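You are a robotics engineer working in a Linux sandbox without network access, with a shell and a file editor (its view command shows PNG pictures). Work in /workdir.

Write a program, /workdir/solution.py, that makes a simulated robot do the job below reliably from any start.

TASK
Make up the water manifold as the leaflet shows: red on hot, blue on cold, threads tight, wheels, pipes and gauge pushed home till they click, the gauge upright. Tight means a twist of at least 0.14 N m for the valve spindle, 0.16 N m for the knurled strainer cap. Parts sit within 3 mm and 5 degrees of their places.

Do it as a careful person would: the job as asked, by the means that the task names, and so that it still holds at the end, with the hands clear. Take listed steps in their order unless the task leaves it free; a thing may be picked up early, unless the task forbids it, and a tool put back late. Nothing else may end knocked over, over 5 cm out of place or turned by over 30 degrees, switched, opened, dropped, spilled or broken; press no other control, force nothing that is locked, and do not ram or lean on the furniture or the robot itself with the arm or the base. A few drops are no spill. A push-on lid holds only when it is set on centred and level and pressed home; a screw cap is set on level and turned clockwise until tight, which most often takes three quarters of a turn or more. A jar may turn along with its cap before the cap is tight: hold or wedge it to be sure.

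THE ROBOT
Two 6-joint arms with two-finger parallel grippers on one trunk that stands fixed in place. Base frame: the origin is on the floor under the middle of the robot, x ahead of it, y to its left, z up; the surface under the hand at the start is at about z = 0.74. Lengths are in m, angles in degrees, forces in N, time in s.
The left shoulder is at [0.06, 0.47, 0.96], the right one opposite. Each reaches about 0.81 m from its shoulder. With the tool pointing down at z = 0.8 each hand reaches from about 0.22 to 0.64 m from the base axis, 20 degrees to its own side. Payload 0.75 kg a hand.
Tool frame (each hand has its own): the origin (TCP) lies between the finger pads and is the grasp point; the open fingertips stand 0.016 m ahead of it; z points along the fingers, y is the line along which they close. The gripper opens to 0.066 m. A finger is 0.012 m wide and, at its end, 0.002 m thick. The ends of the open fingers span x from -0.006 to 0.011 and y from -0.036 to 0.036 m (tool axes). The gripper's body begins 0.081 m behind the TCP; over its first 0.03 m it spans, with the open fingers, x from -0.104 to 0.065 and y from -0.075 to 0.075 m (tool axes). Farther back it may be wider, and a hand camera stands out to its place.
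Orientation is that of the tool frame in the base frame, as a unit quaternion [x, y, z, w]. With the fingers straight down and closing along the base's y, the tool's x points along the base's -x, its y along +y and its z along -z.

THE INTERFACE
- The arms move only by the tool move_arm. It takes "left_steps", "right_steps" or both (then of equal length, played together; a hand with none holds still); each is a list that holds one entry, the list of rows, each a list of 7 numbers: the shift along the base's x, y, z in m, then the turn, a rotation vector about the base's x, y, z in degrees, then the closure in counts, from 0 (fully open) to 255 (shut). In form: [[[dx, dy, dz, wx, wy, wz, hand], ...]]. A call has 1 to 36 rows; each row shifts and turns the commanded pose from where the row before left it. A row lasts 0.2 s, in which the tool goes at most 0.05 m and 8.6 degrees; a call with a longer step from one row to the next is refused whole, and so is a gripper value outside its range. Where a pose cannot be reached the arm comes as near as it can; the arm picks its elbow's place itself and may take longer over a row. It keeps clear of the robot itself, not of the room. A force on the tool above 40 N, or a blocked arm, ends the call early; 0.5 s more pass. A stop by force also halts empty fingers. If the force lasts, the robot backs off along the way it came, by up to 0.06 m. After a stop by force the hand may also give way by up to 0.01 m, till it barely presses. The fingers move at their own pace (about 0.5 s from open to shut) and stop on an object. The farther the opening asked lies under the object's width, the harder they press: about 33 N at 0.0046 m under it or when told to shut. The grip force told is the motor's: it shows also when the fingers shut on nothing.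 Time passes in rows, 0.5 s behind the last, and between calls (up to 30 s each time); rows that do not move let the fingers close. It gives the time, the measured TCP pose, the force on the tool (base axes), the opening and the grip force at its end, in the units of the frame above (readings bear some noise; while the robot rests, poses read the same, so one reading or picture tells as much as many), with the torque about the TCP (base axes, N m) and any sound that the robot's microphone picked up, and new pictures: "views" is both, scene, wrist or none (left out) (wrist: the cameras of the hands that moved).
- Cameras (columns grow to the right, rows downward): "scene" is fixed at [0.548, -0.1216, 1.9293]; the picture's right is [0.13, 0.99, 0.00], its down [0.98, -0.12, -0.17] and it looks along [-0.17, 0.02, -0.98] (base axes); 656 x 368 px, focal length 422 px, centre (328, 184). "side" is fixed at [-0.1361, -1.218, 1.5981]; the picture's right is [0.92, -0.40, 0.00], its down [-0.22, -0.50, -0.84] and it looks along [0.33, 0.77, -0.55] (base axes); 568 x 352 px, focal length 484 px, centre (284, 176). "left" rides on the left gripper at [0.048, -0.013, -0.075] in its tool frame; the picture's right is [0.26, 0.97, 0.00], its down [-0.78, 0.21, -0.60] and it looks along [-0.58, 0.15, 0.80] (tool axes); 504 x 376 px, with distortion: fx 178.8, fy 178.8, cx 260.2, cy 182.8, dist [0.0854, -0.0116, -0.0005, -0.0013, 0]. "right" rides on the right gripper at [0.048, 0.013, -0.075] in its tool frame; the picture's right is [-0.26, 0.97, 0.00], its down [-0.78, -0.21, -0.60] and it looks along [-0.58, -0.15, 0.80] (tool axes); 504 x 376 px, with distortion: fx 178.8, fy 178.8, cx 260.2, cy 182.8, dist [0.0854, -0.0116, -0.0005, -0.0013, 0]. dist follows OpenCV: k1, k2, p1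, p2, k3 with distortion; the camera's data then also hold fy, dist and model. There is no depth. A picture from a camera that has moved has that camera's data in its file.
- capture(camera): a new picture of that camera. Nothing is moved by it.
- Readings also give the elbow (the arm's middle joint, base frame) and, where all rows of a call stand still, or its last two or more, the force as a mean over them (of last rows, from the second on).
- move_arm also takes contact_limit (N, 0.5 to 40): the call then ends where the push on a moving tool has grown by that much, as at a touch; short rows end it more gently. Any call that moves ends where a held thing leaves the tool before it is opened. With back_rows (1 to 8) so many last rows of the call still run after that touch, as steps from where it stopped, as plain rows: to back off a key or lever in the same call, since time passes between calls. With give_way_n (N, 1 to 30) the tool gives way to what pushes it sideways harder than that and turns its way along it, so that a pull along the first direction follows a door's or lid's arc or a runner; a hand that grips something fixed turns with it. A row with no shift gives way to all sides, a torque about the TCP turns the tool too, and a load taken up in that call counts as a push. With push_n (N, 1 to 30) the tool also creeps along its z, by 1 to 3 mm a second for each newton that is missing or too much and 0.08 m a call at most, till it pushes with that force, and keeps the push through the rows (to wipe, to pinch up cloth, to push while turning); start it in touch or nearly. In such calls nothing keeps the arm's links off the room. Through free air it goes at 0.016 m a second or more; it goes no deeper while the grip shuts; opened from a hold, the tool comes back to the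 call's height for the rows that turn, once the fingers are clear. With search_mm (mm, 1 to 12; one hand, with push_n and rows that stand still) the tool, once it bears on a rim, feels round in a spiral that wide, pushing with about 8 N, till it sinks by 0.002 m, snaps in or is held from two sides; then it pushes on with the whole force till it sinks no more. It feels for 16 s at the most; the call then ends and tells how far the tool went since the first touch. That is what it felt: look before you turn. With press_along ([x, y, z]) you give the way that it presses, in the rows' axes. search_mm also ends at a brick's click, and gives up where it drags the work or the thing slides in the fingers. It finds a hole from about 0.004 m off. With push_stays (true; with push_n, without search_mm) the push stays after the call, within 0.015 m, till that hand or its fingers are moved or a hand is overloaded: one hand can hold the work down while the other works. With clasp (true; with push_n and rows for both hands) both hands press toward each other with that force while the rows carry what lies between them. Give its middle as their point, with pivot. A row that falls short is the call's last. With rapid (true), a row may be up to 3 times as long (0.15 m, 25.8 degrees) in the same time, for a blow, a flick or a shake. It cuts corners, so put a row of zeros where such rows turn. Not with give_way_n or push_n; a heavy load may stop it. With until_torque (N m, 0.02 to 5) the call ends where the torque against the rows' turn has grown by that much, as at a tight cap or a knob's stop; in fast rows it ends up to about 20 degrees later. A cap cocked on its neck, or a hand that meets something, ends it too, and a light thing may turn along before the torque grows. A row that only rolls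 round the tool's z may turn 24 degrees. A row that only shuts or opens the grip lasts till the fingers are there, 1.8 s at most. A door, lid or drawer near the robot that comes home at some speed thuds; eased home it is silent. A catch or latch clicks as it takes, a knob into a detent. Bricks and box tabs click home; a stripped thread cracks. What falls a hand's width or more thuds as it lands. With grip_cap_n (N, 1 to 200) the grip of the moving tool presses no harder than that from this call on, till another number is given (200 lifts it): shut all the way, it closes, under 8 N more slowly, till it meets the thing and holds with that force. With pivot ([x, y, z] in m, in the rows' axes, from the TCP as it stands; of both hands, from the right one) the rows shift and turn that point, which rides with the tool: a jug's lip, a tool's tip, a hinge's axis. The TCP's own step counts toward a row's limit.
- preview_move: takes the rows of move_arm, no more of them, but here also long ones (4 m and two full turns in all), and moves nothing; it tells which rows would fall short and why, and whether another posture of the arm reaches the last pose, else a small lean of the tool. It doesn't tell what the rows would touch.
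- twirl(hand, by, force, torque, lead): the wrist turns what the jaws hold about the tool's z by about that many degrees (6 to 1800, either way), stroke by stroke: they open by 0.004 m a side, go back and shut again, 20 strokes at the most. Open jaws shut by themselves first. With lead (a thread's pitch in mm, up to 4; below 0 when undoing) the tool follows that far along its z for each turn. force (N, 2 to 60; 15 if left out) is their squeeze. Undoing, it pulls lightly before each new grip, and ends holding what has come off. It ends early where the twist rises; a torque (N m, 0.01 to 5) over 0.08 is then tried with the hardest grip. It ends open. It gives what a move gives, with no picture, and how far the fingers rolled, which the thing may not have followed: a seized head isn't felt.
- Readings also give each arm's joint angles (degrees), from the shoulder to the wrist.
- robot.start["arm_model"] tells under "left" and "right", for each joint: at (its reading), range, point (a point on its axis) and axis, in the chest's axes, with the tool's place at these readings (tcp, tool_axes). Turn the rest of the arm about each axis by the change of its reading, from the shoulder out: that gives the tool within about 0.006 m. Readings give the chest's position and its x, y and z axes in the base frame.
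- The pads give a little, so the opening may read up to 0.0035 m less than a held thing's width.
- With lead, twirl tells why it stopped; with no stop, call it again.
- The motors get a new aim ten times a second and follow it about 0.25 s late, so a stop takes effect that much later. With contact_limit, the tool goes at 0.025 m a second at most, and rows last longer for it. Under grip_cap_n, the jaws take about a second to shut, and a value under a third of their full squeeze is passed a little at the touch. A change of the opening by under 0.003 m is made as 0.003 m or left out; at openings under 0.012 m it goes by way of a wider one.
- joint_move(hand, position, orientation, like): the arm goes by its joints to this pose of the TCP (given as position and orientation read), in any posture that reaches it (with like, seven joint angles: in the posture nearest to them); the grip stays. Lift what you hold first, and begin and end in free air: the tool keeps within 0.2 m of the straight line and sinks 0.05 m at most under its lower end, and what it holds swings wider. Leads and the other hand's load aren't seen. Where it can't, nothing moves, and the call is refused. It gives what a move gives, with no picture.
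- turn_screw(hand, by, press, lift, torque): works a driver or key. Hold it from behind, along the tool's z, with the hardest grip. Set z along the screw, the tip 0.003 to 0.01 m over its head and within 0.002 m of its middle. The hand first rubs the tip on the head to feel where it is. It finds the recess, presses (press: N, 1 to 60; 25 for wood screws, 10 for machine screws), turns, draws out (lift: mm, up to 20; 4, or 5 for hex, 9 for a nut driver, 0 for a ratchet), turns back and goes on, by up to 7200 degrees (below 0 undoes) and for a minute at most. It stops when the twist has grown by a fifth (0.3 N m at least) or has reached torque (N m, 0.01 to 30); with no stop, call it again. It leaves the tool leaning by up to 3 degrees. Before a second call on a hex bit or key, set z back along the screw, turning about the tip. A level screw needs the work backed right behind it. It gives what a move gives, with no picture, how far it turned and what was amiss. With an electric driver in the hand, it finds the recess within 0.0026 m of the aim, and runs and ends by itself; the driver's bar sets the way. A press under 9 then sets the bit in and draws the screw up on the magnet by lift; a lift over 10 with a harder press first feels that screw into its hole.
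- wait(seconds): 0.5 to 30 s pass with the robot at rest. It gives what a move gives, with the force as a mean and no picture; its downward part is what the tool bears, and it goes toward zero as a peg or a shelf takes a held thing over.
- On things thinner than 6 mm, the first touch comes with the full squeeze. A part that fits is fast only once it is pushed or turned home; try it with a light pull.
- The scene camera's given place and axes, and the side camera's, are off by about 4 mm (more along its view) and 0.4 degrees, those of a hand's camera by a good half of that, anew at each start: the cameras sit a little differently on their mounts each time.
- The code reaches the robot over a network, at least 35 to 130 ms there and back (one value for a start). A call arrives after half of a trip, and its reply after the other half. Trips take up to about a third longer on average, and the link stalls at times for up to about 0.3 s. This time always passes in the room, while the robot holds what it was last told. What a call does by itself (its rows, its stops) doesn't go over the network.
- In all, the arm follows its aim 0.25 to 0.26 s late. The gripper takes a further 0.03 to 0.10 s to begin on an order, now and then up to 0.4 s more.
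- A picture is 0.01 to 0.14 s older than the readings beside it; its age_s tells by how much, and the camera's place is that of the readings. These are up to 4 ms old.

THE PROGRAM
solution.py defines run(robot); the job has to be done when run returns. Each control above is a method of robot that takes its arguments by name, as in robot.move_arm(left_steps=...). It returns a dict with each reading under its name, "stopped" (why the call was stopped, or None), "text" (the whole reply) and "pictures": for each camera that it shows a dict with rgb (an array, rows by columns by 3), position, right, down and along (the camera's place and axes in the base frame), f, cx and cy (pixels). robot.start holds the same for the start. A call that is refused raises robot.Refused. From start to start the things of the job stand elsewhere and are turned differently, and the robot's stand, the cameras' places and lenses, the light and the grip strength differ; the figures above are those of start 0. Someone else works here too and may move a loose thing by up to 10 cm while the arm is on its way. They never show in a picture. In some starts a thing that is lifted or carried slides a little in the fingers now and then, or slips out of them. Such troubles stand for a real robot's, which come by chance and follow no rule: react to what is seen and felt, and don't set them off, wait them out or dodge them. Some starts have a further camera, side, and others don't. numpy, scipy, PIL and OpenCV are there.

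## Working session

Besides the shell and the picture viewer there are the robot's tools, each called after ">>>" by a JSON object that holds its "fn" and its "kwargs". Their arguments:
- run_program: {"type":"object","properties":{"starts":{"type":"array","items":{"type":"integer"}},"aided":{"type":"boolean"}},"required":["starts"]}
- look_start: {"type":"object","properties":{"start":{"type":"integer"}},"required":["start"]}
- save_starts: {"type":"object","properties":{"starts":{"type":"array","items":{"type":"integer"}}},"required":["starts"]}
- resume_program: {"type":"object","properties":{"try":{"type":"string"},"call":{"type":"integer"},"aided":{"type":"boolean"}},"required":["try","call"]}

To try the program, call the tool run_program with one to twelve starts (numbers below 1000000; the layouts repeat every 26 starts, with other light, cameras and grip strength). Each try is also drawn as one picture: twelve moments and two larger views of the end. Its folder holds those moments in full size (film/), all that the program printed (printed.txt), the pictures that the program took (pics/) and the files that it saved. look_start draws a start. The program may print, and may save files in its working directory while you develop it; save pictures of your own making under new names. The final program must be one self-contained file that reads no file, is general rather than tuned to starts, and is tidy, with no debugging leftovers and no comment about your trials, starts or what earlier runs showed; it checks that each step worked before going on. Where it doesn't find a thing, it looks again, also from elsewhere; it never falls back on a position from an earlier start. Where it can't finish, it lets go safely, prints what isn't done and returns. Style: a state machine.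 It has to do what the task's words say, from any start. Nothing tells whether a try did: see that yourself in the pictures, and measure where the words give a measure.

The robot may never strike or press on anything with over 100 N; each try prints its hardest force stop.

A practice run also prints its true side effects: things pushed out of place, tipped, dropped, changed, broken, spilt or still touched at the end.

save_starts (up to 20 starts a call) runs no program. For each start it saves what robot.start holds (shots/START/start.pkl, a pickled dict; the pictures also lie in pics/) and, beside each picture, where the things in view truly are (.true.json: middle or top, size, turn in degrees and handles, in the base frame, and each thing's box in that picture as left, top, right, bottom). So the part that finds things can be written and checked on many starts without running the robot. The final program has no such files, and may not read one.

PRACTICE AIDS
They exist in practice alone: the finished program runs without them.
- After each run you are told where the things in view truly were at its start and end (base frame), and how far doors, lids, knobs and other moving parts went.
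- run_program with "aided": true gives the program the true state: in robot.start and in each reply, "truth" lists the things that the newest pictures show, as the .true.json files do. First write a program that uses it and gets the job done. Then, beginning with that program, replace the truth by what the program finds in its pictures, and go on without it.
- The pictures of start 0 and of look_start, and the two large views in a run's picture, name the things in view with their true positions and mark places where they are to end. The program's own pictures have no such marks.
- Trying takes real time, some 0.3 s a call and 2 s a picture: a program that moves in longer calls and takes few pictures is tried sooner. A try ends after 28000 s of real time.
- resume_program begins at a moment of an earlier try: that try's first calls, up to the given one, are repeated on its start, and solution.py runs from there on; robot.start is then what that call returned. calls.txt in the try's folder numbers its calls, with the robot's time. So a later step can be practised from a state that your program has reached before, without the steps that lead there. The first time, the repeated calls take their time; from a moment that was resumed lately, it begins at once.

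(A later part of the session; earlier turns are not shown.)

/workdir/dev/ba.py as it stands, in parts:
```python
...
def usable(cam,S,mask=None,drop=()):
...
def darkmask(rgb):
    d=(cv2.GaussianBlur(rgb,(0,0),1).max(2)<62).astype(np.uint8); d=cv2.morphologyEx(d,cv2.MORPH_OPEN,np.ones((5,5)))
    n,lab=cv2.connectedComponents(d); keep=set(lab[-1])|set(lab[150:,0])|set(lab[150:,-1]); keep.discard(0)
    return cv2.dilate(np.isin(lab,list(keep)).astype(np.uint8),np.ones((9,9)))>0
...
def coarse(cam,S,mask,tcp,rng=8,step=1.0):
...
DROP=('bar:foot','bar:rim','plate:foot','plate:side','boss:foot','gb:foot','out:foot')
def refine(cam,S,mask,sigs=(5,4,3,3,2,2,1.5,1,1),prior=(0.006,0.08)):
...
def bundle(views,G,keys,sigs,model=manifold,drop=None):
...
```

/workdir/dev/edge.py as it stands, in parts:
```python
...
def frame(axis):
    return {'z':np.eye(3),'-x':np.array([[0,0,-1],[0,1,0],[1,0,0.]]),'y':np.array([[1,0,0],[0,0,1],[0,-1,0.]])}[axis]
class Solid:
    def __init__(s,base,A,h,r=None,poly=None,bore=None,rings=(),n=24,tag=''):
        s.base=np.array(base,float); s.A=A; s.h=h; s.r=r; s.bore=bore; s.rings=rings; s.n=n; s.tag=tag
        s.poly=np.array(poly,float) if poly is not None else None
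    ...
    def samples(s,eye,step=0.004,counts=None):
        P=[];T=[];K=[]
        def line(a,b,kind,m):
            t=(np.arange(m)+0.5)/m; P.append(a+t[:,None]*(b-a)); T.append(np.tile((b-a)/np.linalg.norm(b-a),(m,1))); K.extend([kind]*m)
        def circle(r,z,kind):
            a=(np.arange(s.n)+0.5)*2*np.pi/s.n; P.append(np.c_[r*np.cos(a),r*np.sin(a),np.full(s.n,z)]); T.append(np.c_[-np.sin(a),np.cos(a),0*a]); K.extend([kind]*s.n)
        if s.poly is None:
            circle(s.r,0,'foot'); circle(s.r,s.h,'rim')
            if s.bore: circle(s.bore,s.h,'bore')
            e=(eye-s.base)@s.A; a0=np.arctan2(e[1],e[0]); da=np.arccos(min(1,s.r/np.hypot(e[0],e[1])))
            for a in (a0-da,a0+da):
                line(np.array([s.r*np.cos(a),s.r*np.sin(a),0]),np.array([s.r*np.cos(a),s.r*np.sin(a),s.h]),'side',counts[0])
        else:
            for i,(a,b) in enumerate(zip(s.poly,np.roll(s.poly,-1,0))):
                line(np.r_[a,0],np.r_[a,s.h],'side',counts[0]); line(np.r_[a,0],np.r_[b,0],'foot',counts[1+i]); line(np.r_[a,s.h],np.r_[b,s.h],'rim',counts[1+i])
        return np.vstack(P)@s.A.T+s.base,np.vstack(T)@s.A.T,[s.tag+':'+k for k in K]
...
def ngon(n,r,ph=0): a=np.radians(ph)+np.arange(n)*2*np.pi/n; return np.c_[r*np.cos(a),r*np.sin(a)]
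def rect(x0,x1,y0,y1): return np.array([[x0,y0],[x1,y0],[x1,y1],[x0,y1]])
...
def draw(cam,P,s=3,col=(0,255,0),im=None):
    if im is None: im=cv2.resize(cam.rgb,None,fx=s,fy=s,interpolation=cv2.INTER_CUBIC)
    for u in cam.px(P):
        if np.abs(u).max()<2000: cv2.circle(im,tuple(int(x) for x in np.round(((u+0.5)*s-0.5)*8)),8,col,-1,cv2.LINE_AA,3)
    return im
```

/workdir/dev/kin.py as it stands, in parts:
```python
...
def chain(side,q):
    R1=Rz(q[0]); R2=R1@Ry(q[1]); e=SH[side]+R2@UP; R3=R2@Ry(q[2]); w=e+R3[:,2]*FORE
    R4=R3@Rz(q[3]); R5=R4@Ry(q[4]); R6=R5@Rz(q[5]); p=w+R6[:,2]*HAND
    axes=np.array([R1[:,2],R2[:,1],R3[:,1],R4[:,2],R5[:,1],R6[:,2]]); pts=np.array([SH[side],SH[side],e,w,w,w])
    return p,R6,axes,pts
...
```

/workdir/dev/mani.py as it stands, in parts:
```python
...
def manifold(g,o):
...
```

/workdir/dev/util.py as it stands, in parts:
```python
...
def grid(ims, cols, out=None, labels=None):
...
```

```bash
cd /workdir/dev; cat > ba2.py <<'E'
from ba import *
G=pickle.load(open('G1.pkl','rb')); G.update(rb=15,rg=10,bg=6,rs=20,bb=10,ro=12)
o=[0.5136,0.0566,0.74]
log=pickle.load(open('../runs/005_start0/log.pkl','rb'))
views=[]
for l in log:
    if l['side']=='scene' or not l['r'].get('pictures'): continue
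    c=Cam(l['r']['pictures'][l['side']]); mask=darkmask(c.rgb); S=manifold(G,o)
    cs=coarse(c,S,mask,np.array(l['r'][l['side']+'_position']))
    if cs is None: continue
    best=max([refine(k,S,mask) for k in cs],key=lambda a:a[1]*a[2]**0.3)
    print(len(views),l['side'],round(best[1],2),best[2],(best[0].p-c.p)*1000,np.degrees(rv(best[0].R@c.R.T)),flush=True)
    views.append(dict(cam=best[0],cam0=c,o=o,mask=mask,pr=(0.02,0.1),l=l,q=best[1],n=best[2]))
pickle.dump(views,open('views.pkl','wb'))
E
time python3 ba2.py
```

```text
0 right 0.63 230 [-1.9   3.34 -2.84] [-3.6   0.25  4.16]
1 right 0.69 235 [-0.04  3.67 -3.71] [-0.87 -3.25  4.3 ]
2 right 0.67 95 [-0.55 -0.15  1.08] [-2.95  0.12  5.38]
3 right 0.62 462 [-2.97  2.6  -2.64] [-3.03 -1.28  4.44]
4 right 0.72 466 [-1.81  3.38 -4.64] [-1.98 -3.53  4.5 ]
5 right 0.55 309 [ 1.1   3.11 -3.87] [-1.91 -2.2   4.94]
6 right 0.6 465 [-2.32 -0.19 -4.85] [-0.4  -2.81  5.31]
7 right 0.59 486 [-4.98  1.05 -3.15] [-2.51 -2.93  3.85]
8 right 0.68 214 [ 4.4   1.89 -1.72] [-0.88 -0.57  5.64]
9 right 0.64 634 [-0.34  0.91 -2.53] [-1.73 -1.57  5.13]
10 right 0.56 342 [-3.63 -0.94 -7.14] [-1.75 -2.91  4.73]
11 right 0.59 69 [-0.58  0.87 -0.76] [-2.24 -2.42  6.22]
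12 right 0.64 803 [-2.81  1.18  0.35] [-2.29 -1.1   4.05]
13 right 0.59 308 [-2.35  2.17 -1.25] [-3.06 -1.11  3.97]
14 right 0.65 484 [-1.01  0.83 -3.77] [-1.08 -1.99  4.94]
15 right 0.61 302 [-1.07  2.98 -2.81] [-3.34 -1.09  4.76]
16 right 0.63 266 [-3.59  0.65 -4.66] [-2.75 -3.27  4.53]
17 right 0.63 397 [ 0.03  3.28 -2.74] [-2.78 -2.47  4.54]
18 right 0.7 323 [-0.59  1.24 -2.71] [-1.26 -1.78  5.26]
19 right 0.66 245 [-0.58  1.76 -0.21] [-2.54 -0.34  4.51]
20 right 0.72 214 [-0.4   1.72 -0.47] [-0.51 -2.22  4.8 ]
21 right 0.65 116 [-2.57  1.59 -4.2 ] [-1.25 -4.24  3.87]
22 right 0.52 250 [-2.3   1.2  -3.13] [-1.33 -3.6   5.31]
23 right 0.67 377 [-0.72  0.09 -2.49] [-1.02 -0.87  4.95]
24 right 0.69 253 [-3.88  1.35 -2.91] [-2.66 -2.24  4.16]
25 right 0.68 575 [-6.21  1.47 -3.24] [-2.49 -1.48  4.15]
26 right 0.58 306 [-0.25  2.98 -3.67] [-0.93 -1.7   5.  ]
27 right 0.71 346 [-0.74  3.57 -2.68] [-2.41 -3.34  4.41]
28 right 0.67 345 [-0.41  1.68 -2.21] [-2.03 -2.25  5.1 ]
29 right 0.65 522 [-1.66  2.11 -3.61] [-2.86 -1.78  4.71]
30 left 0.62 697 [-1.49  3.5  -0.89] [ 3.17 -2.91 -3.3 ]
31 left 0.65 536 [-2.35  2.94 -0.47] [ 3.77 -2.62 -3.61]
32 left 0.64 332 [-0.47  1.75 -1.  ] [ 3.85 -1.23 -4.01]
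33 left 0.68 102 [-6.15  1.5  -1.92] [ 3.89 -2.33 -3.27]
34 left 0.62 165 [-6.55 -0.54 -5.42] [ 4.63 -3.31 -2.46]
35 left 0.59 312 [-1.26  1.99 -1.16] [ 4.1  -2.5  -4.06]
36 left 0.64 272 [-0.52  4.34 -1.61] [ 2.69 -2.57 -3.8 ]
37 left 0.59 476 [-4.41  0.1  -3.4 ] [ 4.23 -3.17 -3.38]
38 left 0.64 216 [-6.95  1.85 -4.39] [ 3.8  -3.1  -3.17]
39 left 0.61 264 [-4.4   1.43 -2.7 ] [ 4.13 -3.06 -3.1 ]
40 left 0.65 654 [-3.28  2.96 -4.82] [ 3.44 -2.37 -3.97]
41 left 0.61 655 [-3.33  3.3  -3.35] [ 3.45 -3.51 -3.  ]
42 left 0.66 688 [-2.95  3.74 -0.76] [ 3.87 -2.04 -3.5 ]
43 left 0.55 650 [-1.84  3.43 -0.64] [ 3.34 -1.66 -3.26]
44 left 0.53 482 [-4.3   0.38  0.96] [ 3.98 -2.35 -2.3 ]
45 left 0.6 405 [-4.17  1.26 -1.36] [ 3.61 -1.48 -3.22]
46 left 0.59 263 [-6.55  1.51 -2.96] [ 4.07 -2.95 -2.97]
47 left 0.62 247 [-5.67 -1.47 -1.97] [ 4.25 -1.76 -2.52]
48 left 0.65 535 [-5.35  1.53 -0.92] [ 3.44 -2.05 -3.05]
49 left 0.61 309 [-0.05  1.31 -3.27] [ 2.74 -2.8  -3.46]
50 left 0.65 333 [-1.46  2.47 -0.93] [ 3.68 -2.25 -3.64]
51 left 0.62 685 [-4.82  3.33 -2.48] [ 3.55 -2.96 -3.15]
52 left 0.67 476 [-4.08  3.23 -1.22] [ 3.59 -3.16 -3.45]
53 left 0.77 245 [-4.34  2.99  0.14] [ 3.17 -1.74 -3.77]
54 left 0.52 303 [-4.32  0.72 -0.89] [ 4.23 -1.94 -2.91]
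55 left 0.64 582 [-4.51  3.12 -4.07] [ 3.73 -2.6  -3.62]
56 left 0.67 518 [-5.05  2.28 -1.68] [ 3.71 -2.7  -3.63]
57 left 0.65 178 [-8.07  0.93 -8.48] [ 3.83 -4.64 -3.62]
58 left 0.77 223 [-1.92  3.06  0.44] [ 3.24 -1.46 -3.53]
59 left 0.67 277 [-1.    1.86 -1.95] [ 3.9  -1.95 -4.21]
real	0m36.870s
user	0m34.383s
sys	0m2.706s
```

```bash
cd /workdir/dev; cat > ba3.py <<'E'
from ba import *
G=pickle.load(open('G1.pkl','rb')); G.update(rb=15,rg=10,bg=6,rs=20,bb=10,ro=12,y2=-65,y3=-145,y4=-210,zb=45,pz=2)
views=pickle.load(open('views.pkl','rb'))
G=bundle(views,G,[k for k in G if k not in('y1','y4','rr','xr','h0','h1','c1','zb','ox','oy')],(2,2,1.5,1.5,1,1,1,0.7,0.7,0.7))
print(G); pickle.dump(G,open('G2.pkl','wb')); pickle.dump(views,open('views2.pkl','wb'))
ims=[]
for k in (3,12,15,30,42,10):
    v=views[k]; P,uv,n,K,ok,_=usable(v['cam'],manifold(G,v['o']),v['mask']); ims.append(draw(v['cam'],P[ok],4)[:640])
grid(ims[:3],1,'../v/a.png'); grid(ims[3:],1,'../v/b.png')
E
time python3 ba3.py
```

```text
2 0.569 1.19
2 0.63 0.84
1.5 0.688 0.49
1.5 0.713 0.44
1 0.749 0.25
1 0.759 0.22
1 0.766 0.19
0.7 0.784 0.1
0.7 0.788 0.08
0.7 0.79 0.07
{'y1': 0.0, 'y2': -65.05, 'y3': -145.0, 'y4': -210, 'yg': -276.99, 'ys': -345.27, 'zb': 45, 'rb': 14.52, 'hb': 77.45, 'bb': 10.49, 'rg': 10.64, 'hg': 76.96, 'bg': 6.9, 'rs': 19.93, 'hs': 88.72, 'fs': 23.52, 'bs': 12.3, 'ro': 12.41, 'xo': 45.77, 'bo': 7.97, 'af': 28.8, 'px0': -34.98, 'px1': 43.47, 'py0': -379.05, 'py1': 49.42, 'pz': 2.76, 'h0': -92, 'h1': 32, 'c1': -112, 'rr': 12.5, 'xr': 46, 'ox': 5.57, 'oy': -5.4}
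real	0m41.719s
user	0m41.792s
sys	0m0.116s
```

View /workdir/v/a.png

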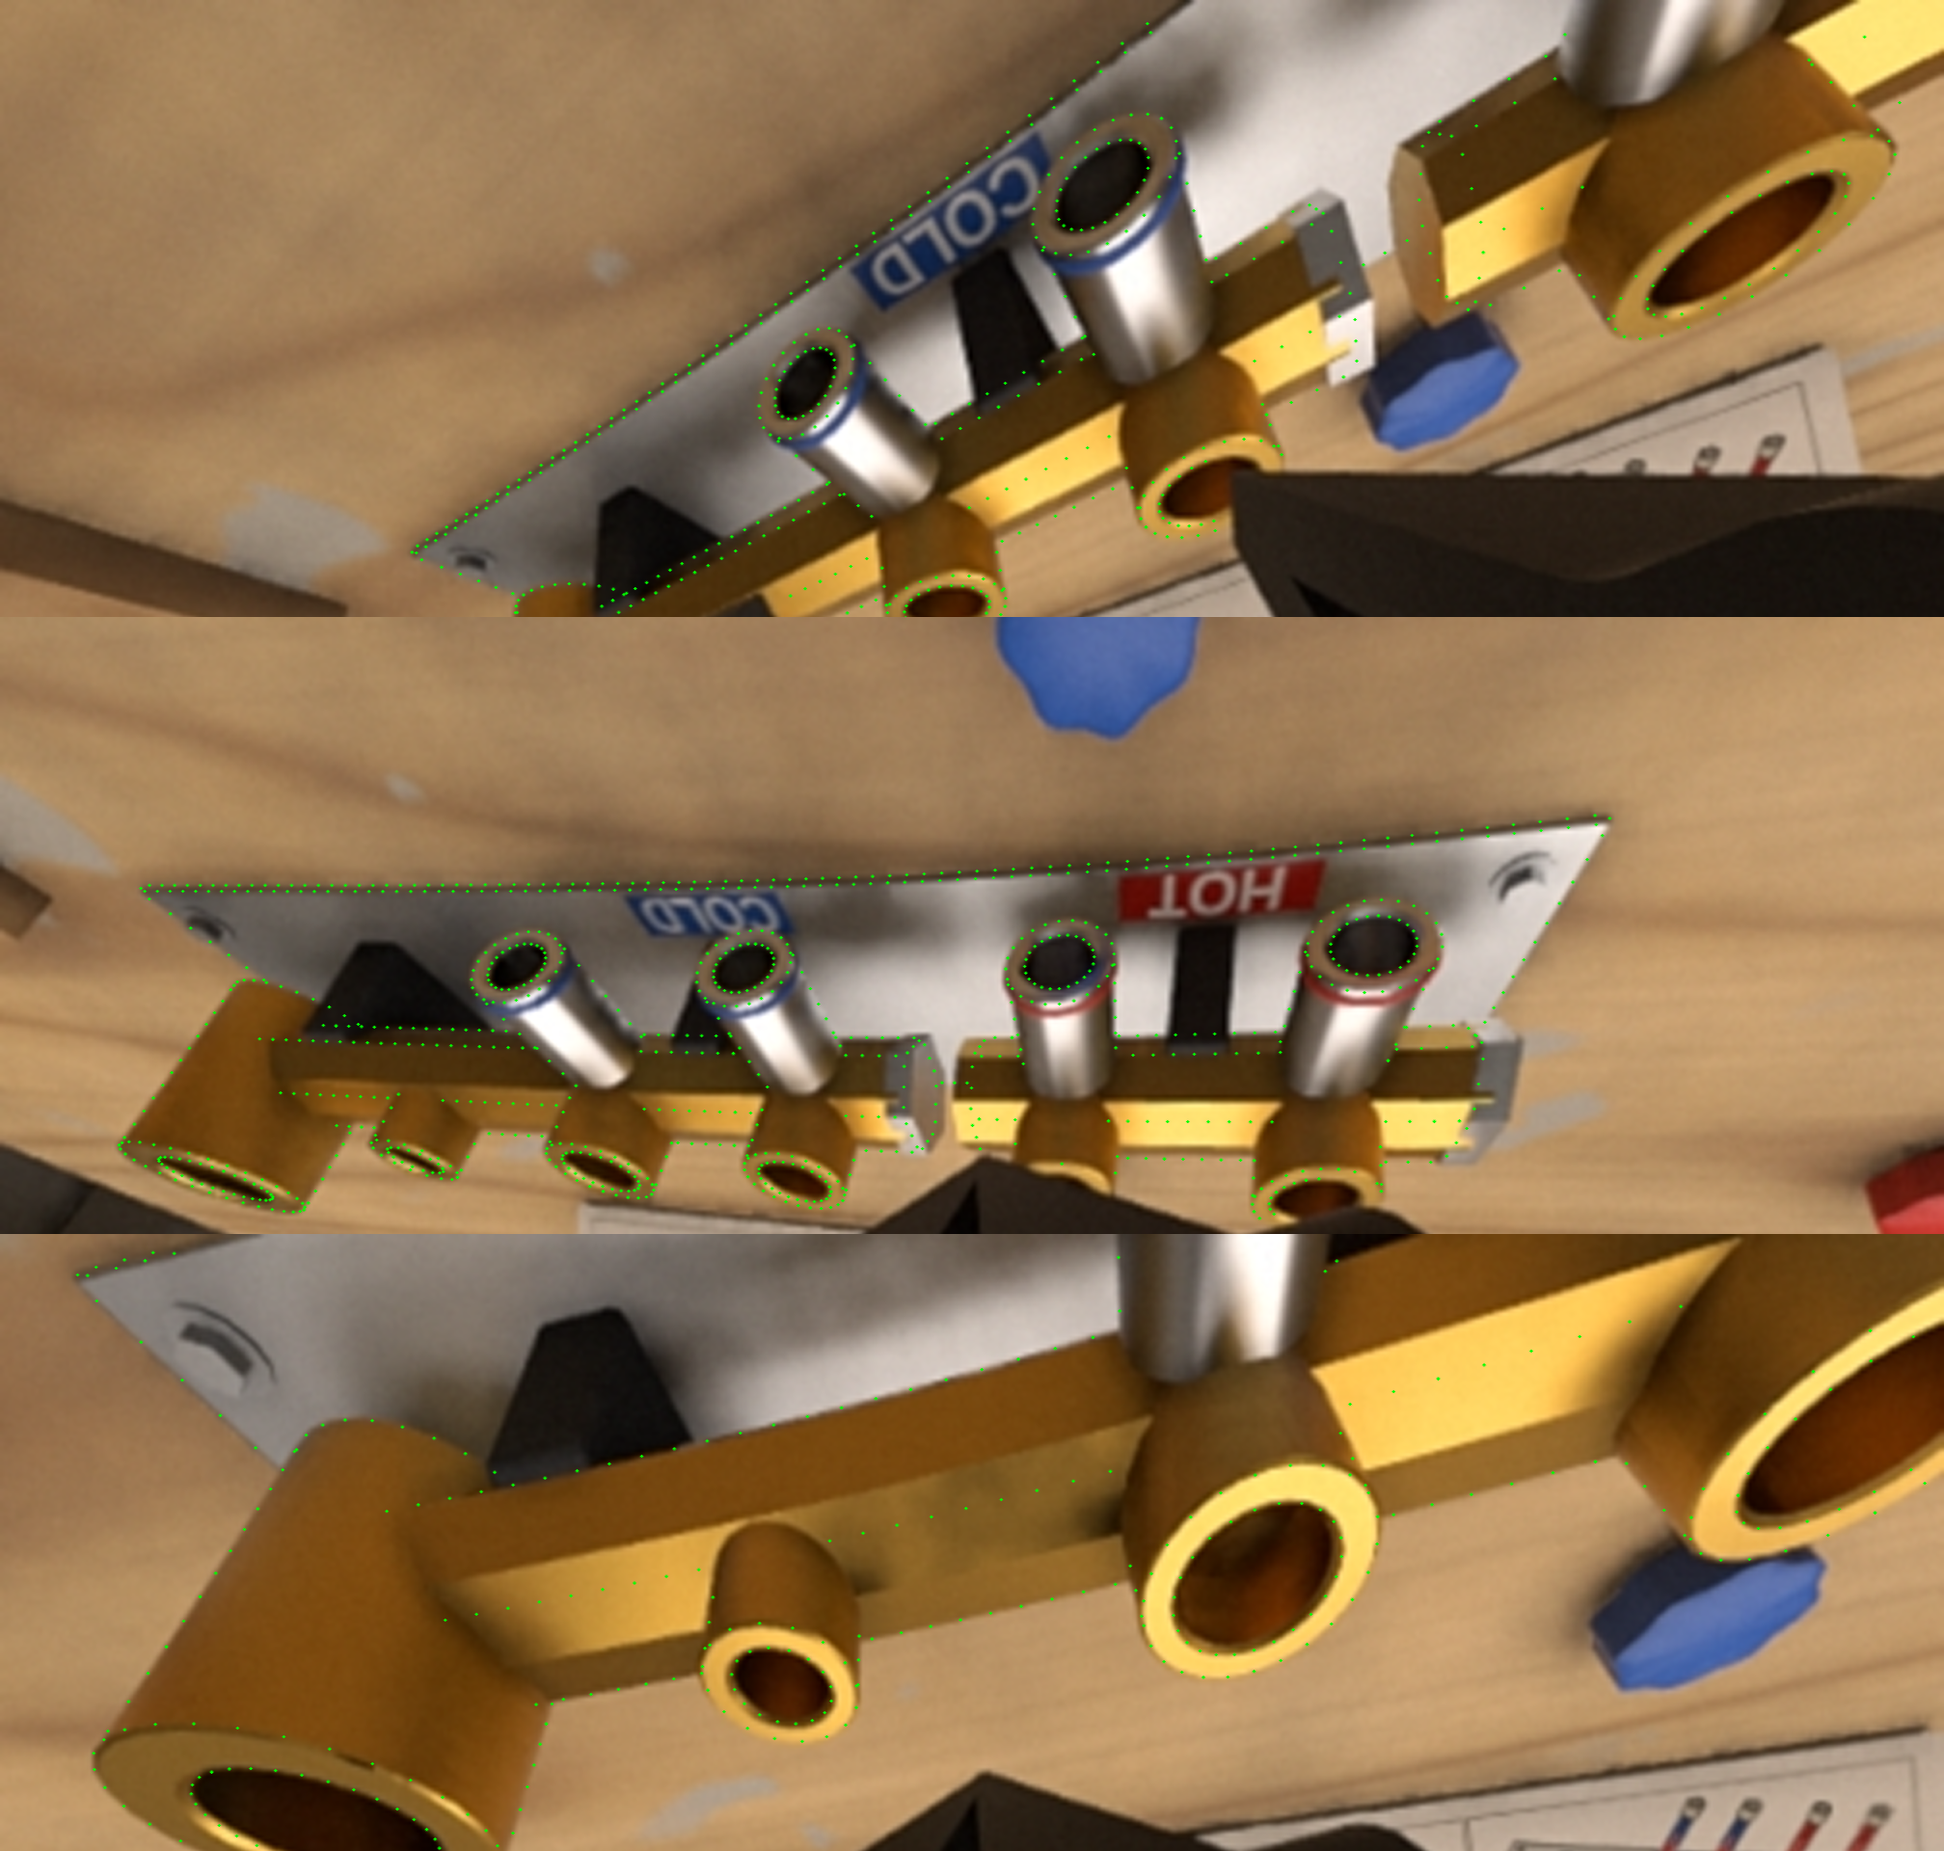

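```bash
cd /workdir/dev; python3 - <<'E'
import re
s=open('edge.py').read()
s=s.replace("rings=(),n=24,tag=''):","rings=(),n=24,tag='',rim=None):\n        s.rim=rim or r")
s=s.replace("circle(s.r,0,'foot'); circle(s.r,s.h,'rim')","circle(s.r,0,'foot'); circle(s.rim,s.h,'rim')")
open('edge.py','w').write(s)
E
cat > mani.py <<'E'
from edge import *
G0={'y1': 0.0, 'y2': -65, 'y3': -145.0, 'y4': -210, 'yg': -277, 'ys': -345, 'zb': 45, 'rb': 15,'rb2':14.5, 'hb': 77.4, 'bb': 10.49, 'rg': 11,'rg2':10.6, 'hg': 76.96, 'bg': 6.9, 'rs': 20,'rs2':19.8, 'hs': 88.72, 'fs': 23.52, 'bs': 12.3, 'ro': 12.41,'ro2':12.2, 'xo': 45.77, 'bo': 7.97, 'af': 16.3, 'px0': -34.98, 'px1': 43.47, 'py0': -379.05, 'py1': 49.42, 'pz': 2.76, 'h0': -97, 'h1': 29, 'c1': -116,
 'rr':13,'xr0':39,'xr1':42,'k1':-32.5,'k2':-177.5,'k3':-302,'kw':6,'kx':19,'kz':37,'pr':17.5,'pt':7,'l0':-33,'l1':-20,'lw':19,'ly1':-32.5,'ly2':-177.5}
def manifold(g,o):
    g={k:v/1000 for k,v in g.items()}; o=np.array(o,float); S=[]
    for k in ('y1','y2','y3','y4'):
        S.append(Solid(o+[0,g[k],g['zb']],frame('z'),g['hb']-g['zb'],g['rb'],bore=g['bb'],tag='boss',rim=g['rb2']))
        S.append(Solid(o+[0,g[k],g['zb']],frame('-x'),g['xo'],g['ro'],bore=g['bo'],tag='out',rim=g['ro2']))
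        S.append(Solid(o+[-g['xr0'],g[k],g['zb']],frame('-x'),g['xr1']-g['xr0'],g['rr'],tag='ring'))
    S.append(Solid(o+[0,g['yg'],g['zb']],frame('z'),g['hg']-g['zb'],g['rg'],bore=g['bg'],tag='gb',n=16,rim=g['rg2']))
    S.append(Solid(o+[0,g['ys'],g['fs']],frame('z'),g['hs']-g['fs'],g['rs'],bore=g['bs'],tag='sb',n=32,rim=g['rs2']))
    oc=ngon(8,g['af'])
    S.append(Solid(o+[0,g['h0'],g['zb']],frame('y'),g['h1']-g['h0'],poly=oc,tag='bar'))
    S.append(Solid(o+[0,g['ys'],g['zb']],frame('y'),g['c1']-g['ys'],poly=oc,tag='bar'))
    for k in ('h1','c1'): S.append(Solid(o+[0,g[k]-0.002,g['zb']],frame('y'),g['pt']+0.002,poly=ngon(6,g['pr']),tag='plug'))
    for k in ('k1','k2','k3'): S.append(Solid(o+[0,g[k],g['pz']],frame('z'),g['kz']-g['pz'],poly=rect(-g['kx'],g['kx'],-g['kw'],g['kw']),tag='leg'))
    for k in ('ly1','ly2'): S.append(Solid(o+[0,g[k],g['pz']],frame('z'),0.0002,poly=rect(g['l0'],g['l1'],-g['lw'],g['lw']),tag='label'))
    S.append(Solid(o,frame('z'),g['pz'],poly=rect(g['px0'],g['px1'],g['py0'],g['py1']),tag='plate'))
    return S
E
sed -i "s/^DROP=.*/DROP=('bar:rim','plate:foot','plate:side','boss:foot','gb:foot','out:foot','label:foot','label:side','ring:side','leg:rim')/" ba.py
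cat > ba3.py <<'E'
from ba import *
G=dict(G0)
views=pickle.load(open('views2.pkl','rb'))
G=bundle(views,G,[k for k in G if k not in('y1','y4','zb','kz')],(2,2,1.5,1.5,1,1,1,0.7,0.7,0.7))
print(G); pickle.dump(G,open('G3.pkl','wb')); pickle.dump(views,open('views3.pkl','wb'))
ims=[]
for k in (3,12,15,30,42,10):
    v=views[k]; P,uv,n,K,ok,_=usable(v['cam'],manifold(G,v['o']),v['mask'],DROP); ims.append(draw(v['cam'],P[ok],4)[:640])
grid(ims[:3],1,'../v/a.png'); grid(ims[3:],1,'../v/b.png')
E
time python3 ba3.py
```

```text
2 0.662 1.49
2 0.756 1.33
1.5 0.788 1.01
1.5 0.791 1.2
1 0.832 0.79
1 0.843 0.34
1 0.846 0.11
0.7 0.862 0.06
0.7 0.862 0.03
0.7 0.863 0.02
{'y1': 0.0, 'y2': -65.0, 'y3': -144.99, 'y4': -210, 'yg': -277.04, 'ys': -345.06, 'zb': 45, 'rb': 14.9, 'rb2': 14.38, 'hb': 78.05, 'bb': 10.56, 'rg': 10.91, 'rg2': 10.37, 'hg': 78.06, 'bg': 7.37, 'rs': 19.87, 'rs2': 19.95, 'hs': 89.25, 'fs': 24.02, 'bs': 12.29, 'ro': 12.37, 'ro2': 12.51, 'xo': 45.31, 'bo': 7.99, 'af': 16.02, 'px0': -34.62, 'px1': 44.23, 'py0': -379.25, 'py1': 49.46, 'pz': 2.84, 'h0': -96.94, 'h1': 32.91, 'c1': -115.04, 'rr': 12.81, 'xr0': 39.37, 'xr1': 41.97, 'k1': -31.93, 'k2': -178.03, 'k3': -308.31, 'kw': 7.49, 'kx': 18.15, 'kz': 37, 'pr': 17.55, 'pt': 6.11, 'l0': -33.3, 'l1': -21.55, 'lw': 20.53, 'ly1': -35.37, 'ly2': -178.83}
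real	2m32.894s
user	3m26.016s
sys	0m0.150s
```

View /workdir/v/a.png

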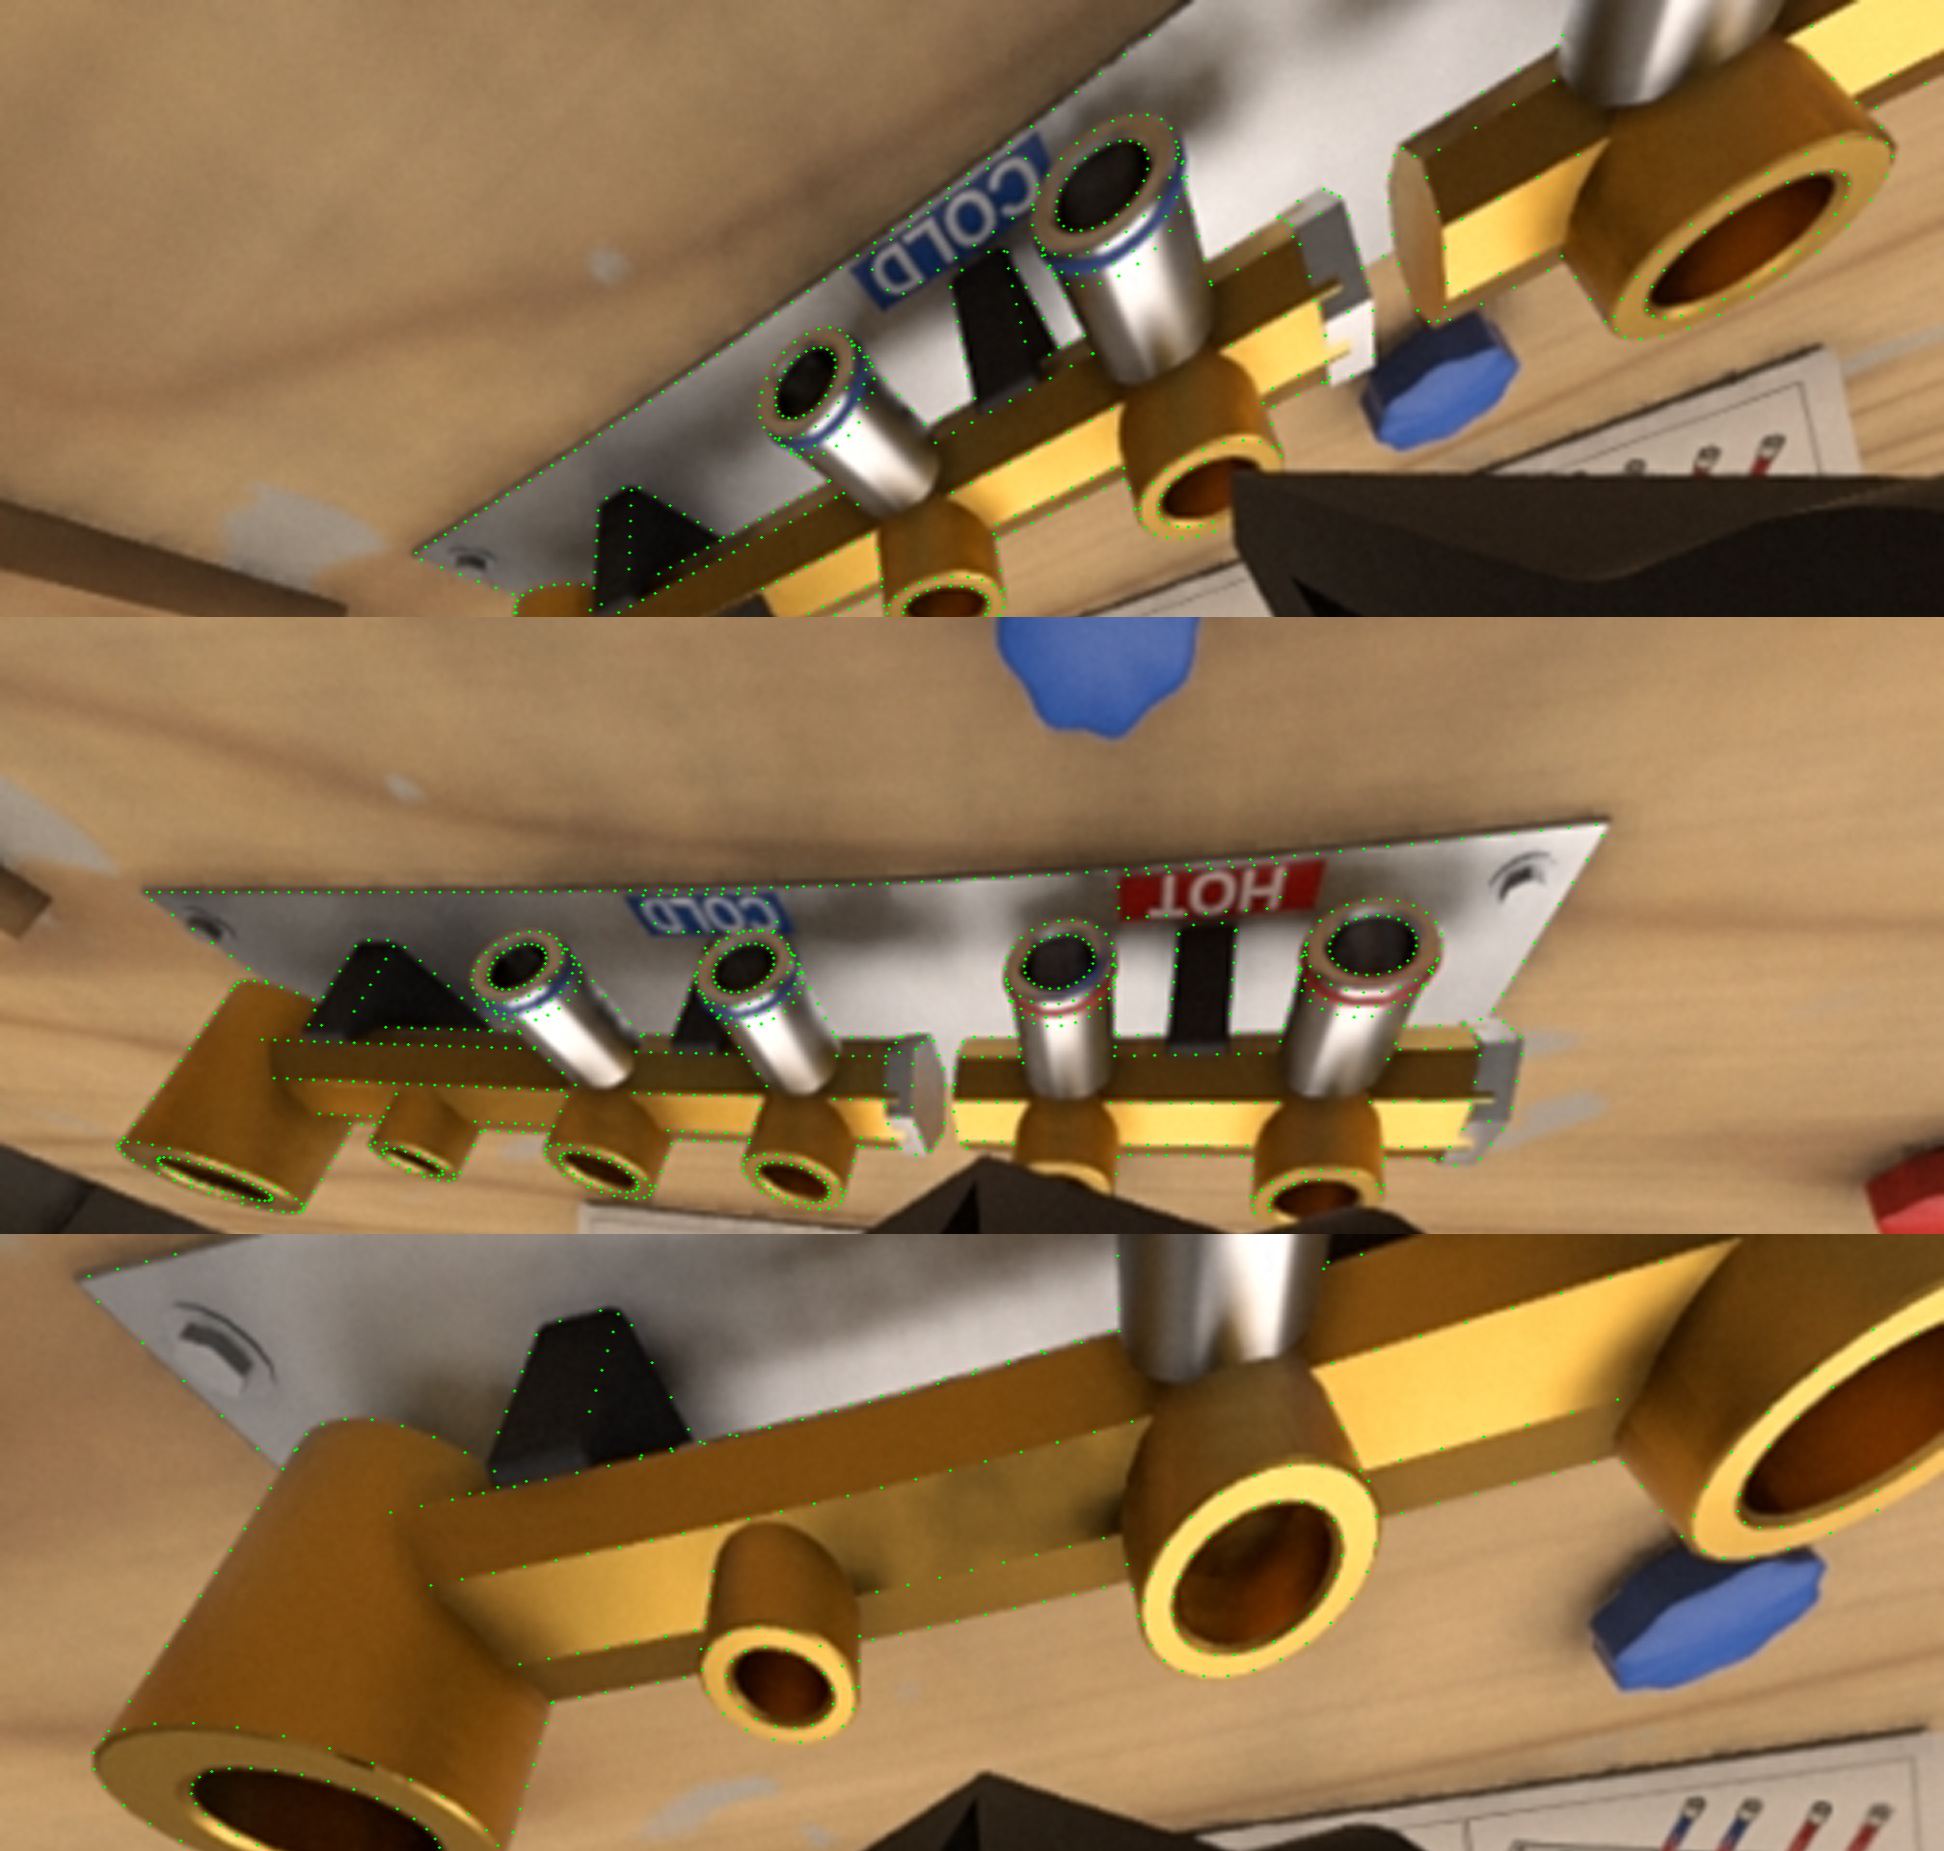

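```bash
cd /workdir/dev; cat > kc.py <<'E'
from ba import *
from scipy.optimize import least_squares
views=pickle.load(open('views3.pkl','rb'))
for side in ('right','left'):
    V=[v for v in views if v['l']['side']==side and v['n']>200]
    D=[]
    for v in V:
        r=v['l']['r']; p=np.array(r[side+'_position']); R=Rot.from_quat(r[side+'_orientation']).as_matrix(); q=qof(side,r[side+'_joint angles'])
        c0=v['cam0']; D.append(dict(q=q,p=p,R=R,mp=R.T@(c0.p-p),mR=R.T@c0.R,c=v['cam'],c0=c0,H=v['H'],d=np.sign(v['l']['qc']-v['l']['qprev'])))
    mp=np.mean([d['mp'] for d in D],0); mR=rm(np.mean([rv(d['mR']) for d in D],0)); print(side,mp*1000,np.std([d['mp'] for d in D],0)*1000,np.round(mR,4).tolist())
    print('sd pos',np.median([np.sqrt(np.diag(np.linalg.inv(d['H'])))*[1e3,1e3,1e3,57,57,57] for d in D],0))
    for d in D:
        R=d['c0'].R@mR.T; p=d['c0'].p-R@mp; d['q']=ik(side,p,R,d['q'])
        _,_,a,o=chain(side,d['q']); z=np.array([0,0,-1.])
        w=o[3]; e=o[2]; sh=o[0]
        ms=[(1.0,(sh+e)/2,1),(0.8,(e+w)/2,2),(0.9,w+R[:,2]*0.08-R[:,0]*0.01,5)]
        d['g']=np.array([sum(m*9.81*np.cross(c-o[j],z)@a[j] for m,c,k in ms if j<=k) for j in range(6)])
    def pred(x,d):
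        q=d['q']+np.radians(x[:6]+x[6:12]*d['g']+x[12:18]*d['d']+x[33:39]*np.sin(d['q'])+x[39:45]*np.cos(d['q']))
        p,R=fk(side,q); p=p+R@x[27:30]/1000; R=R@rm(np.radians(x[30:33]))
        return p+R@(mp+x[18:21]/1000)+x[24:27]/1000,R@rm(np.radians(x[21:24]))@mR
    def err(x):
        out=[]
        for d in D:
            p,R=pred(x,d); out.append(np.r_[(p-d['c'].p)*1000,np.degrees(rv(R@d['c'].R.T))])
        return np.array(out)
    for name,sd in (('off',[5]*6+[0]*12+[2.5]*3+[.3]*3+[1,1,0]+[0]*18),('off+tool',[5]*6+[0]*12+[5]*3+[5]*3+[1,1,0]+[0]*18),('+grav',[5]*6+[2]*6+[0]*6+[5]*3+[5]*3+[1,1,0]+[0]*18),('+lash',[5]*6+[2]*6+[1]*6+[5]*3+[5]*3+[1,1,0]+[0]*18),('+sin',[5]*6+[2]*6+[1]*6+[5]*3+[5]*3+[1,1,0]+[0]*6+[2]*12)):
        sd=np.array(sd,float); m=sd>0
        def full(y): x=np.zeros(45); x[m]=y; return x
        y=least_squares(lambda y: np.r_[(err(full(y))/[.4,.4,.4,.15,.15,.15]).ravel(),y/sd[m]],np.zeros(m.sum()),loss='soft_l1').x
        x=full(y); print(name,'rms',np.sqrt((err(x)**2).mean(0)),'\n   off',x[:6],'grav',x[6:12],'lash',x[12:18],'mount',x[18:24],'org',x[24:27],x[33:] if name=='+sin' else '')
    print(err(x))
E
python3 kc.py
```

```text
right [ 47.26  12.16 -75.84] [0.32 0.27 0.19] [[-0.2549, -0.7762, -0.5766], [0.967, -0.2045, -0.1521], [0.0001, -0.5963, 0.8027]]
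sd pos [0.61 0.57 0.55 0.17 0.22 0.1 ]
off rms [0.43 0.38 0.4  0.12 0.13 0.09] 
   off [ 0.71 -0.05  0.03 -1.38 -0.12 -3.78] grav [0. 0. 0. 0. 0. 0.] lash [0. 0. 0. 0. 0. 0.] mount [-2.5  -0.11  1.65 -0.02 -0.01 -0.02] org [-0.32  1.72  0.  ] 
off+tool rms [0.43 0.38 0.4  0.12 0.13 0.09] 
   off [ 0.71 -0.05  0.03 -1.38 -0.12 -2.27] grav [0. 0. 0. 0. 0. 0.] lash [0. 0. 0. 0. 0. 0.] mount [-2.2  -1.29  1.66 -0.02 -0.01 -1.53] org [-0.33  1.72  0.  ] 
+grav rms [0.4  0.38 0.3  0.11 0.13 0.08] 
   off [ 0.65  0.41 -0.19 -1.38 -0.09 -2.27] grav [-0.   -0.04  0.04  0.21  0.01 -0.6 ] lash [0. 0. 0. 0. 0. 0.] mount [-2.39 -1.26  1.31 -0.05 -0.07 -1.6 ] org [-0.8  1.9  0. ] 
+lash rms [0.4  0.34 0.29 0.12 0.12 0.08] 
   off [ 0.64  0.39 -0.27 -1.39 -0.09 -2.28] grav [ 0.   -0.04  0.06  0.26 -0.03 -0.92] lash [0.01 0.02 0.03 0.05 0.01 0.04] mount [-2.42 -1.28  1.24 -0.05 -0.06 -1.6 ] org [-0.87  1.96  0.  ] 
+sin rms [0.38 0.3  0.26 0.11 0.1  0.07] 
   off [ 0.28 -0.98  0.21 -1.11 -0.32 -2.23] grav [ 0.    0.08 -0.01  0.32  0.54 -0.41] lash [ 0.01  0.01  0.01  0.03 -0.02 -0.  ] mount [-2.58 -1.26  0.9  -0.   -0.07 -1.6 ] org [-0.88  1.49  0.  ] [ 0.24 -0.15 -0.24  0.2   0.38  0.06  0.3   0.6  -0.33 -0.21 -0.37 -0.11]
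[[-0.05 -0.32 -0.1   0.06 -0.12  0.03]
 [ 0.02 -0.25 -0.18 -0.02  0.02  0.09]
 [ 0.06 -0.29 -0.27  0.07  0.06 -0.03]
 [-0.01 -0.34  0.1   0.13  0.04  0.03]
 [ 0.02 -0.44  0.06  0.04 -0.04  0.11]
 [-0.   -0.27 -0.    0.14 -0.01  0.08]
 [-0.1  -0.1  -0.77 -0.14 -0.02 -0.03]
 [-0.44  0.62  0.07 -0.14 -0.14 -0.16]
 [-0.04  0.04  0.04 -0.05 -0.03 -0.03]
 [ 0.16  0.19  0.29 -0.05  0.05  0.01]
 [ 0.08 -0.19 -0.1  -0.07  0.01 -0.  ]
 [-0.08  0.14  0.01 -0.02 -0.01 -0.  ]
 [-0.58  0.35 -0.1  -0.11 -0.02  0.04]
 [ 0.64 -0.34  0.3   0.09  0.04 -0.02]
 [-0.04  0.11 -0.14  0.04  0.04  0.07]
 [ 0.07 -0.1  -0.06  0.07 -0.08  0.03]
 [ 0.28 -0.55 -0.15 -0.01  0.08 -0.02]
 [ 0.24  0.07 -0.13  0.12 -0.08  0.  ]
 [ 0.01  0.15  0.69  0.04 -0.01  0.13]
 [ 1.52  0.59 -0.02 -0.38  0.34 -0.15]
 [-0.12  0.08  0.2   0.06 -0.2  -0.  ]
 [ 0.16  0.28  0.3  -0.04  0.03 -0.01]
 [-0.5   0.1   0.11 -0.02 -0.1   0.02]
 [-0.15  0.18  0.21 -0.15 -0.1  -0.03]
 [ 0.15 -0.36 -0.3   0.07  0.01 -0.01]
 [-0.07  0.39  0.12 -0.16  0.04 -0.12]
 [-0.21  0.11 -0.27  0.01 -0.1  -0.01]]
left [ 48.62 -12.76 -74.72] [0.23 0.4  0.26] [[0.2574, -0.7757, -0.5762], [0.9663, 0.2068, 0.1532], [0.0003, -0.5963, 0.8028]]
sd pos [0.67 0.59 0.59 0.16 0.24 0.12]
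off rms [0.31 0.2  0.23 0.03 0.1  0.05] 
   off [-0.98  0.38 -0.42  3.    1.48  2.21] grav [0. 0. 0. 0. 0. 0.] lash [0. 0. 0. 0. 0. 0.] mount [ 1.12  0.78 -3.87  0.1   0.08 -0.01] org [ 2.91 -0.85  0.  ] 
off+tool rms [0.31 0.21 0.23 0.03 0.1  0.05] 
   off [-0.98  0.39 -0.42  3.    1.48  1.77] grav [0. 0. 0. 0. 0. 0.] lash [0. 0. 0. 0. 0. 0.] mount [ 1.21  1.17 -3.89  0.11  0.08  0.44] org [ 2.89 -0.86  0.  ] 
+grav rms [0.31 0.2  0.22 0.04 0.09 0.05] 
   off [-0.98  0.48 -0.16  3.02  1.53  1.74] grav [-0.   -0.   -0.09 -0.16 -0.19  0.36] lash [0. 0. 0. 0. 0. 0.] mount [ 1.29  1.11 -4.11  0.13  0.14  0.45] org [ 2.74 -0.64  0.  ] 
+lash rms [0.3  0.2  0.19 0.04 0.1  0.05] 
   off [-0.98  0.46 -0.29  3.03  1.55  1.75] grav [ 0.    0.   -0.06 -0.18 -0.25  0.38] lash [-0.   -0.01  0.01 -0.01 -0.   -0.01] mount [ 1.3   1.11 -4.1   0.13  0.15  0.45] org [ 2.69 -0.65  0.  ] 
+sin rms [0.29 0.2  0.19 0.04 0.09 0.05] 
   off [-0.54  0.36 -0.35  3.19  1.52  1.7 ] grav [-0.   -0.01 -0.06  0.05 -0.01  0.29] lash [-0.01 -0.01  0.   -0.01 -0.01 -0.01] mount [ 1.18  1.11 -4.1   0.12  0.12  0.44] org [ 2.69 -0.68  0.  ] [ 0.38  0.24  0.09  0.1   0.06 -0.03 -0.23  0.1  -0.02 -0.19 -0.14  0.08]
[[ 0.07 -0.23 -0.07  0.01 -0.06  0.04]
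 [-0.12 -0.1  -0.1   0.    0.   -0.06]
 [-0.16  0.08 -0.1  -0.03 -0.06 -0.01]
 [-0.22  0.09  0.17 -0.02 -0.07  0.03]
 [-0.16 -0.18 -0.31  0.   -0.01  0.01]
 [-0.32  0.04 -0.16 -0.03 -0.16 -0.  ]
 [ 0.16  0.03  0.2  -0.01  0.04 -0.02]
 [-0.04 -0.16 -0.03  0.   -0.03  0.03]
 [ 0.24  0.12  0.05  0.    0.05  0.01]
 [ 0.16 -0.01 -0.17 -0.03  0.16 -0.05]
 [-0.02 -0.35 -0.2   0.06 -0.03  0.07]
 [ 0.18  0.16  0.51  0.    0.09 -0.05]
 [-0.28 -0.06  0.05  0.01 -0.05 -0.03]
 [-0.24 -0.35  0.14  0.09 -0.02  0.11]
 [-0.06  0.31  0.09 -0.05  0.01 -0.05]
 [ 0.26  0.05  0.02 -0.01  0.09 -0.01]
 [-0.12 -0.18 -0.18 -0.02 -0.06  0.02]
 [ 0.02  0.09 -0.15  0.05 -0.05  0.01]
 [ 0.47  0.18  0.06 -0.04  0.05 -0.04]
 [-0.26 -0.05 -0.17 -0.03 -0.05 -0.04]
 [ 0.06  0.1   0.01 -0.03  0.02  0.01]
 [ 0.62  0.2   0.33  0.    0.23 -0.07]
 [ 0.28 -0.54  0.26  0.11  0.11 -0.  ]
 [-0.16 -0.   -0.21 -0.01 -0.09  0.01]
 [ 0.22  0.27  0.19 -0.05  0.06 -0.05]
 [ 0.4   0.17  0.2   0.01  0.16 -0.03]
 [-0.02  0.19  0.08 -0.03  0.01 -0.06]
 [-0.9   0.15 -0.22 -0.03 -0.23  0.1 ]
 [-0.33 -0.23 -0.24  0.03 -0.08  0.07]]
```

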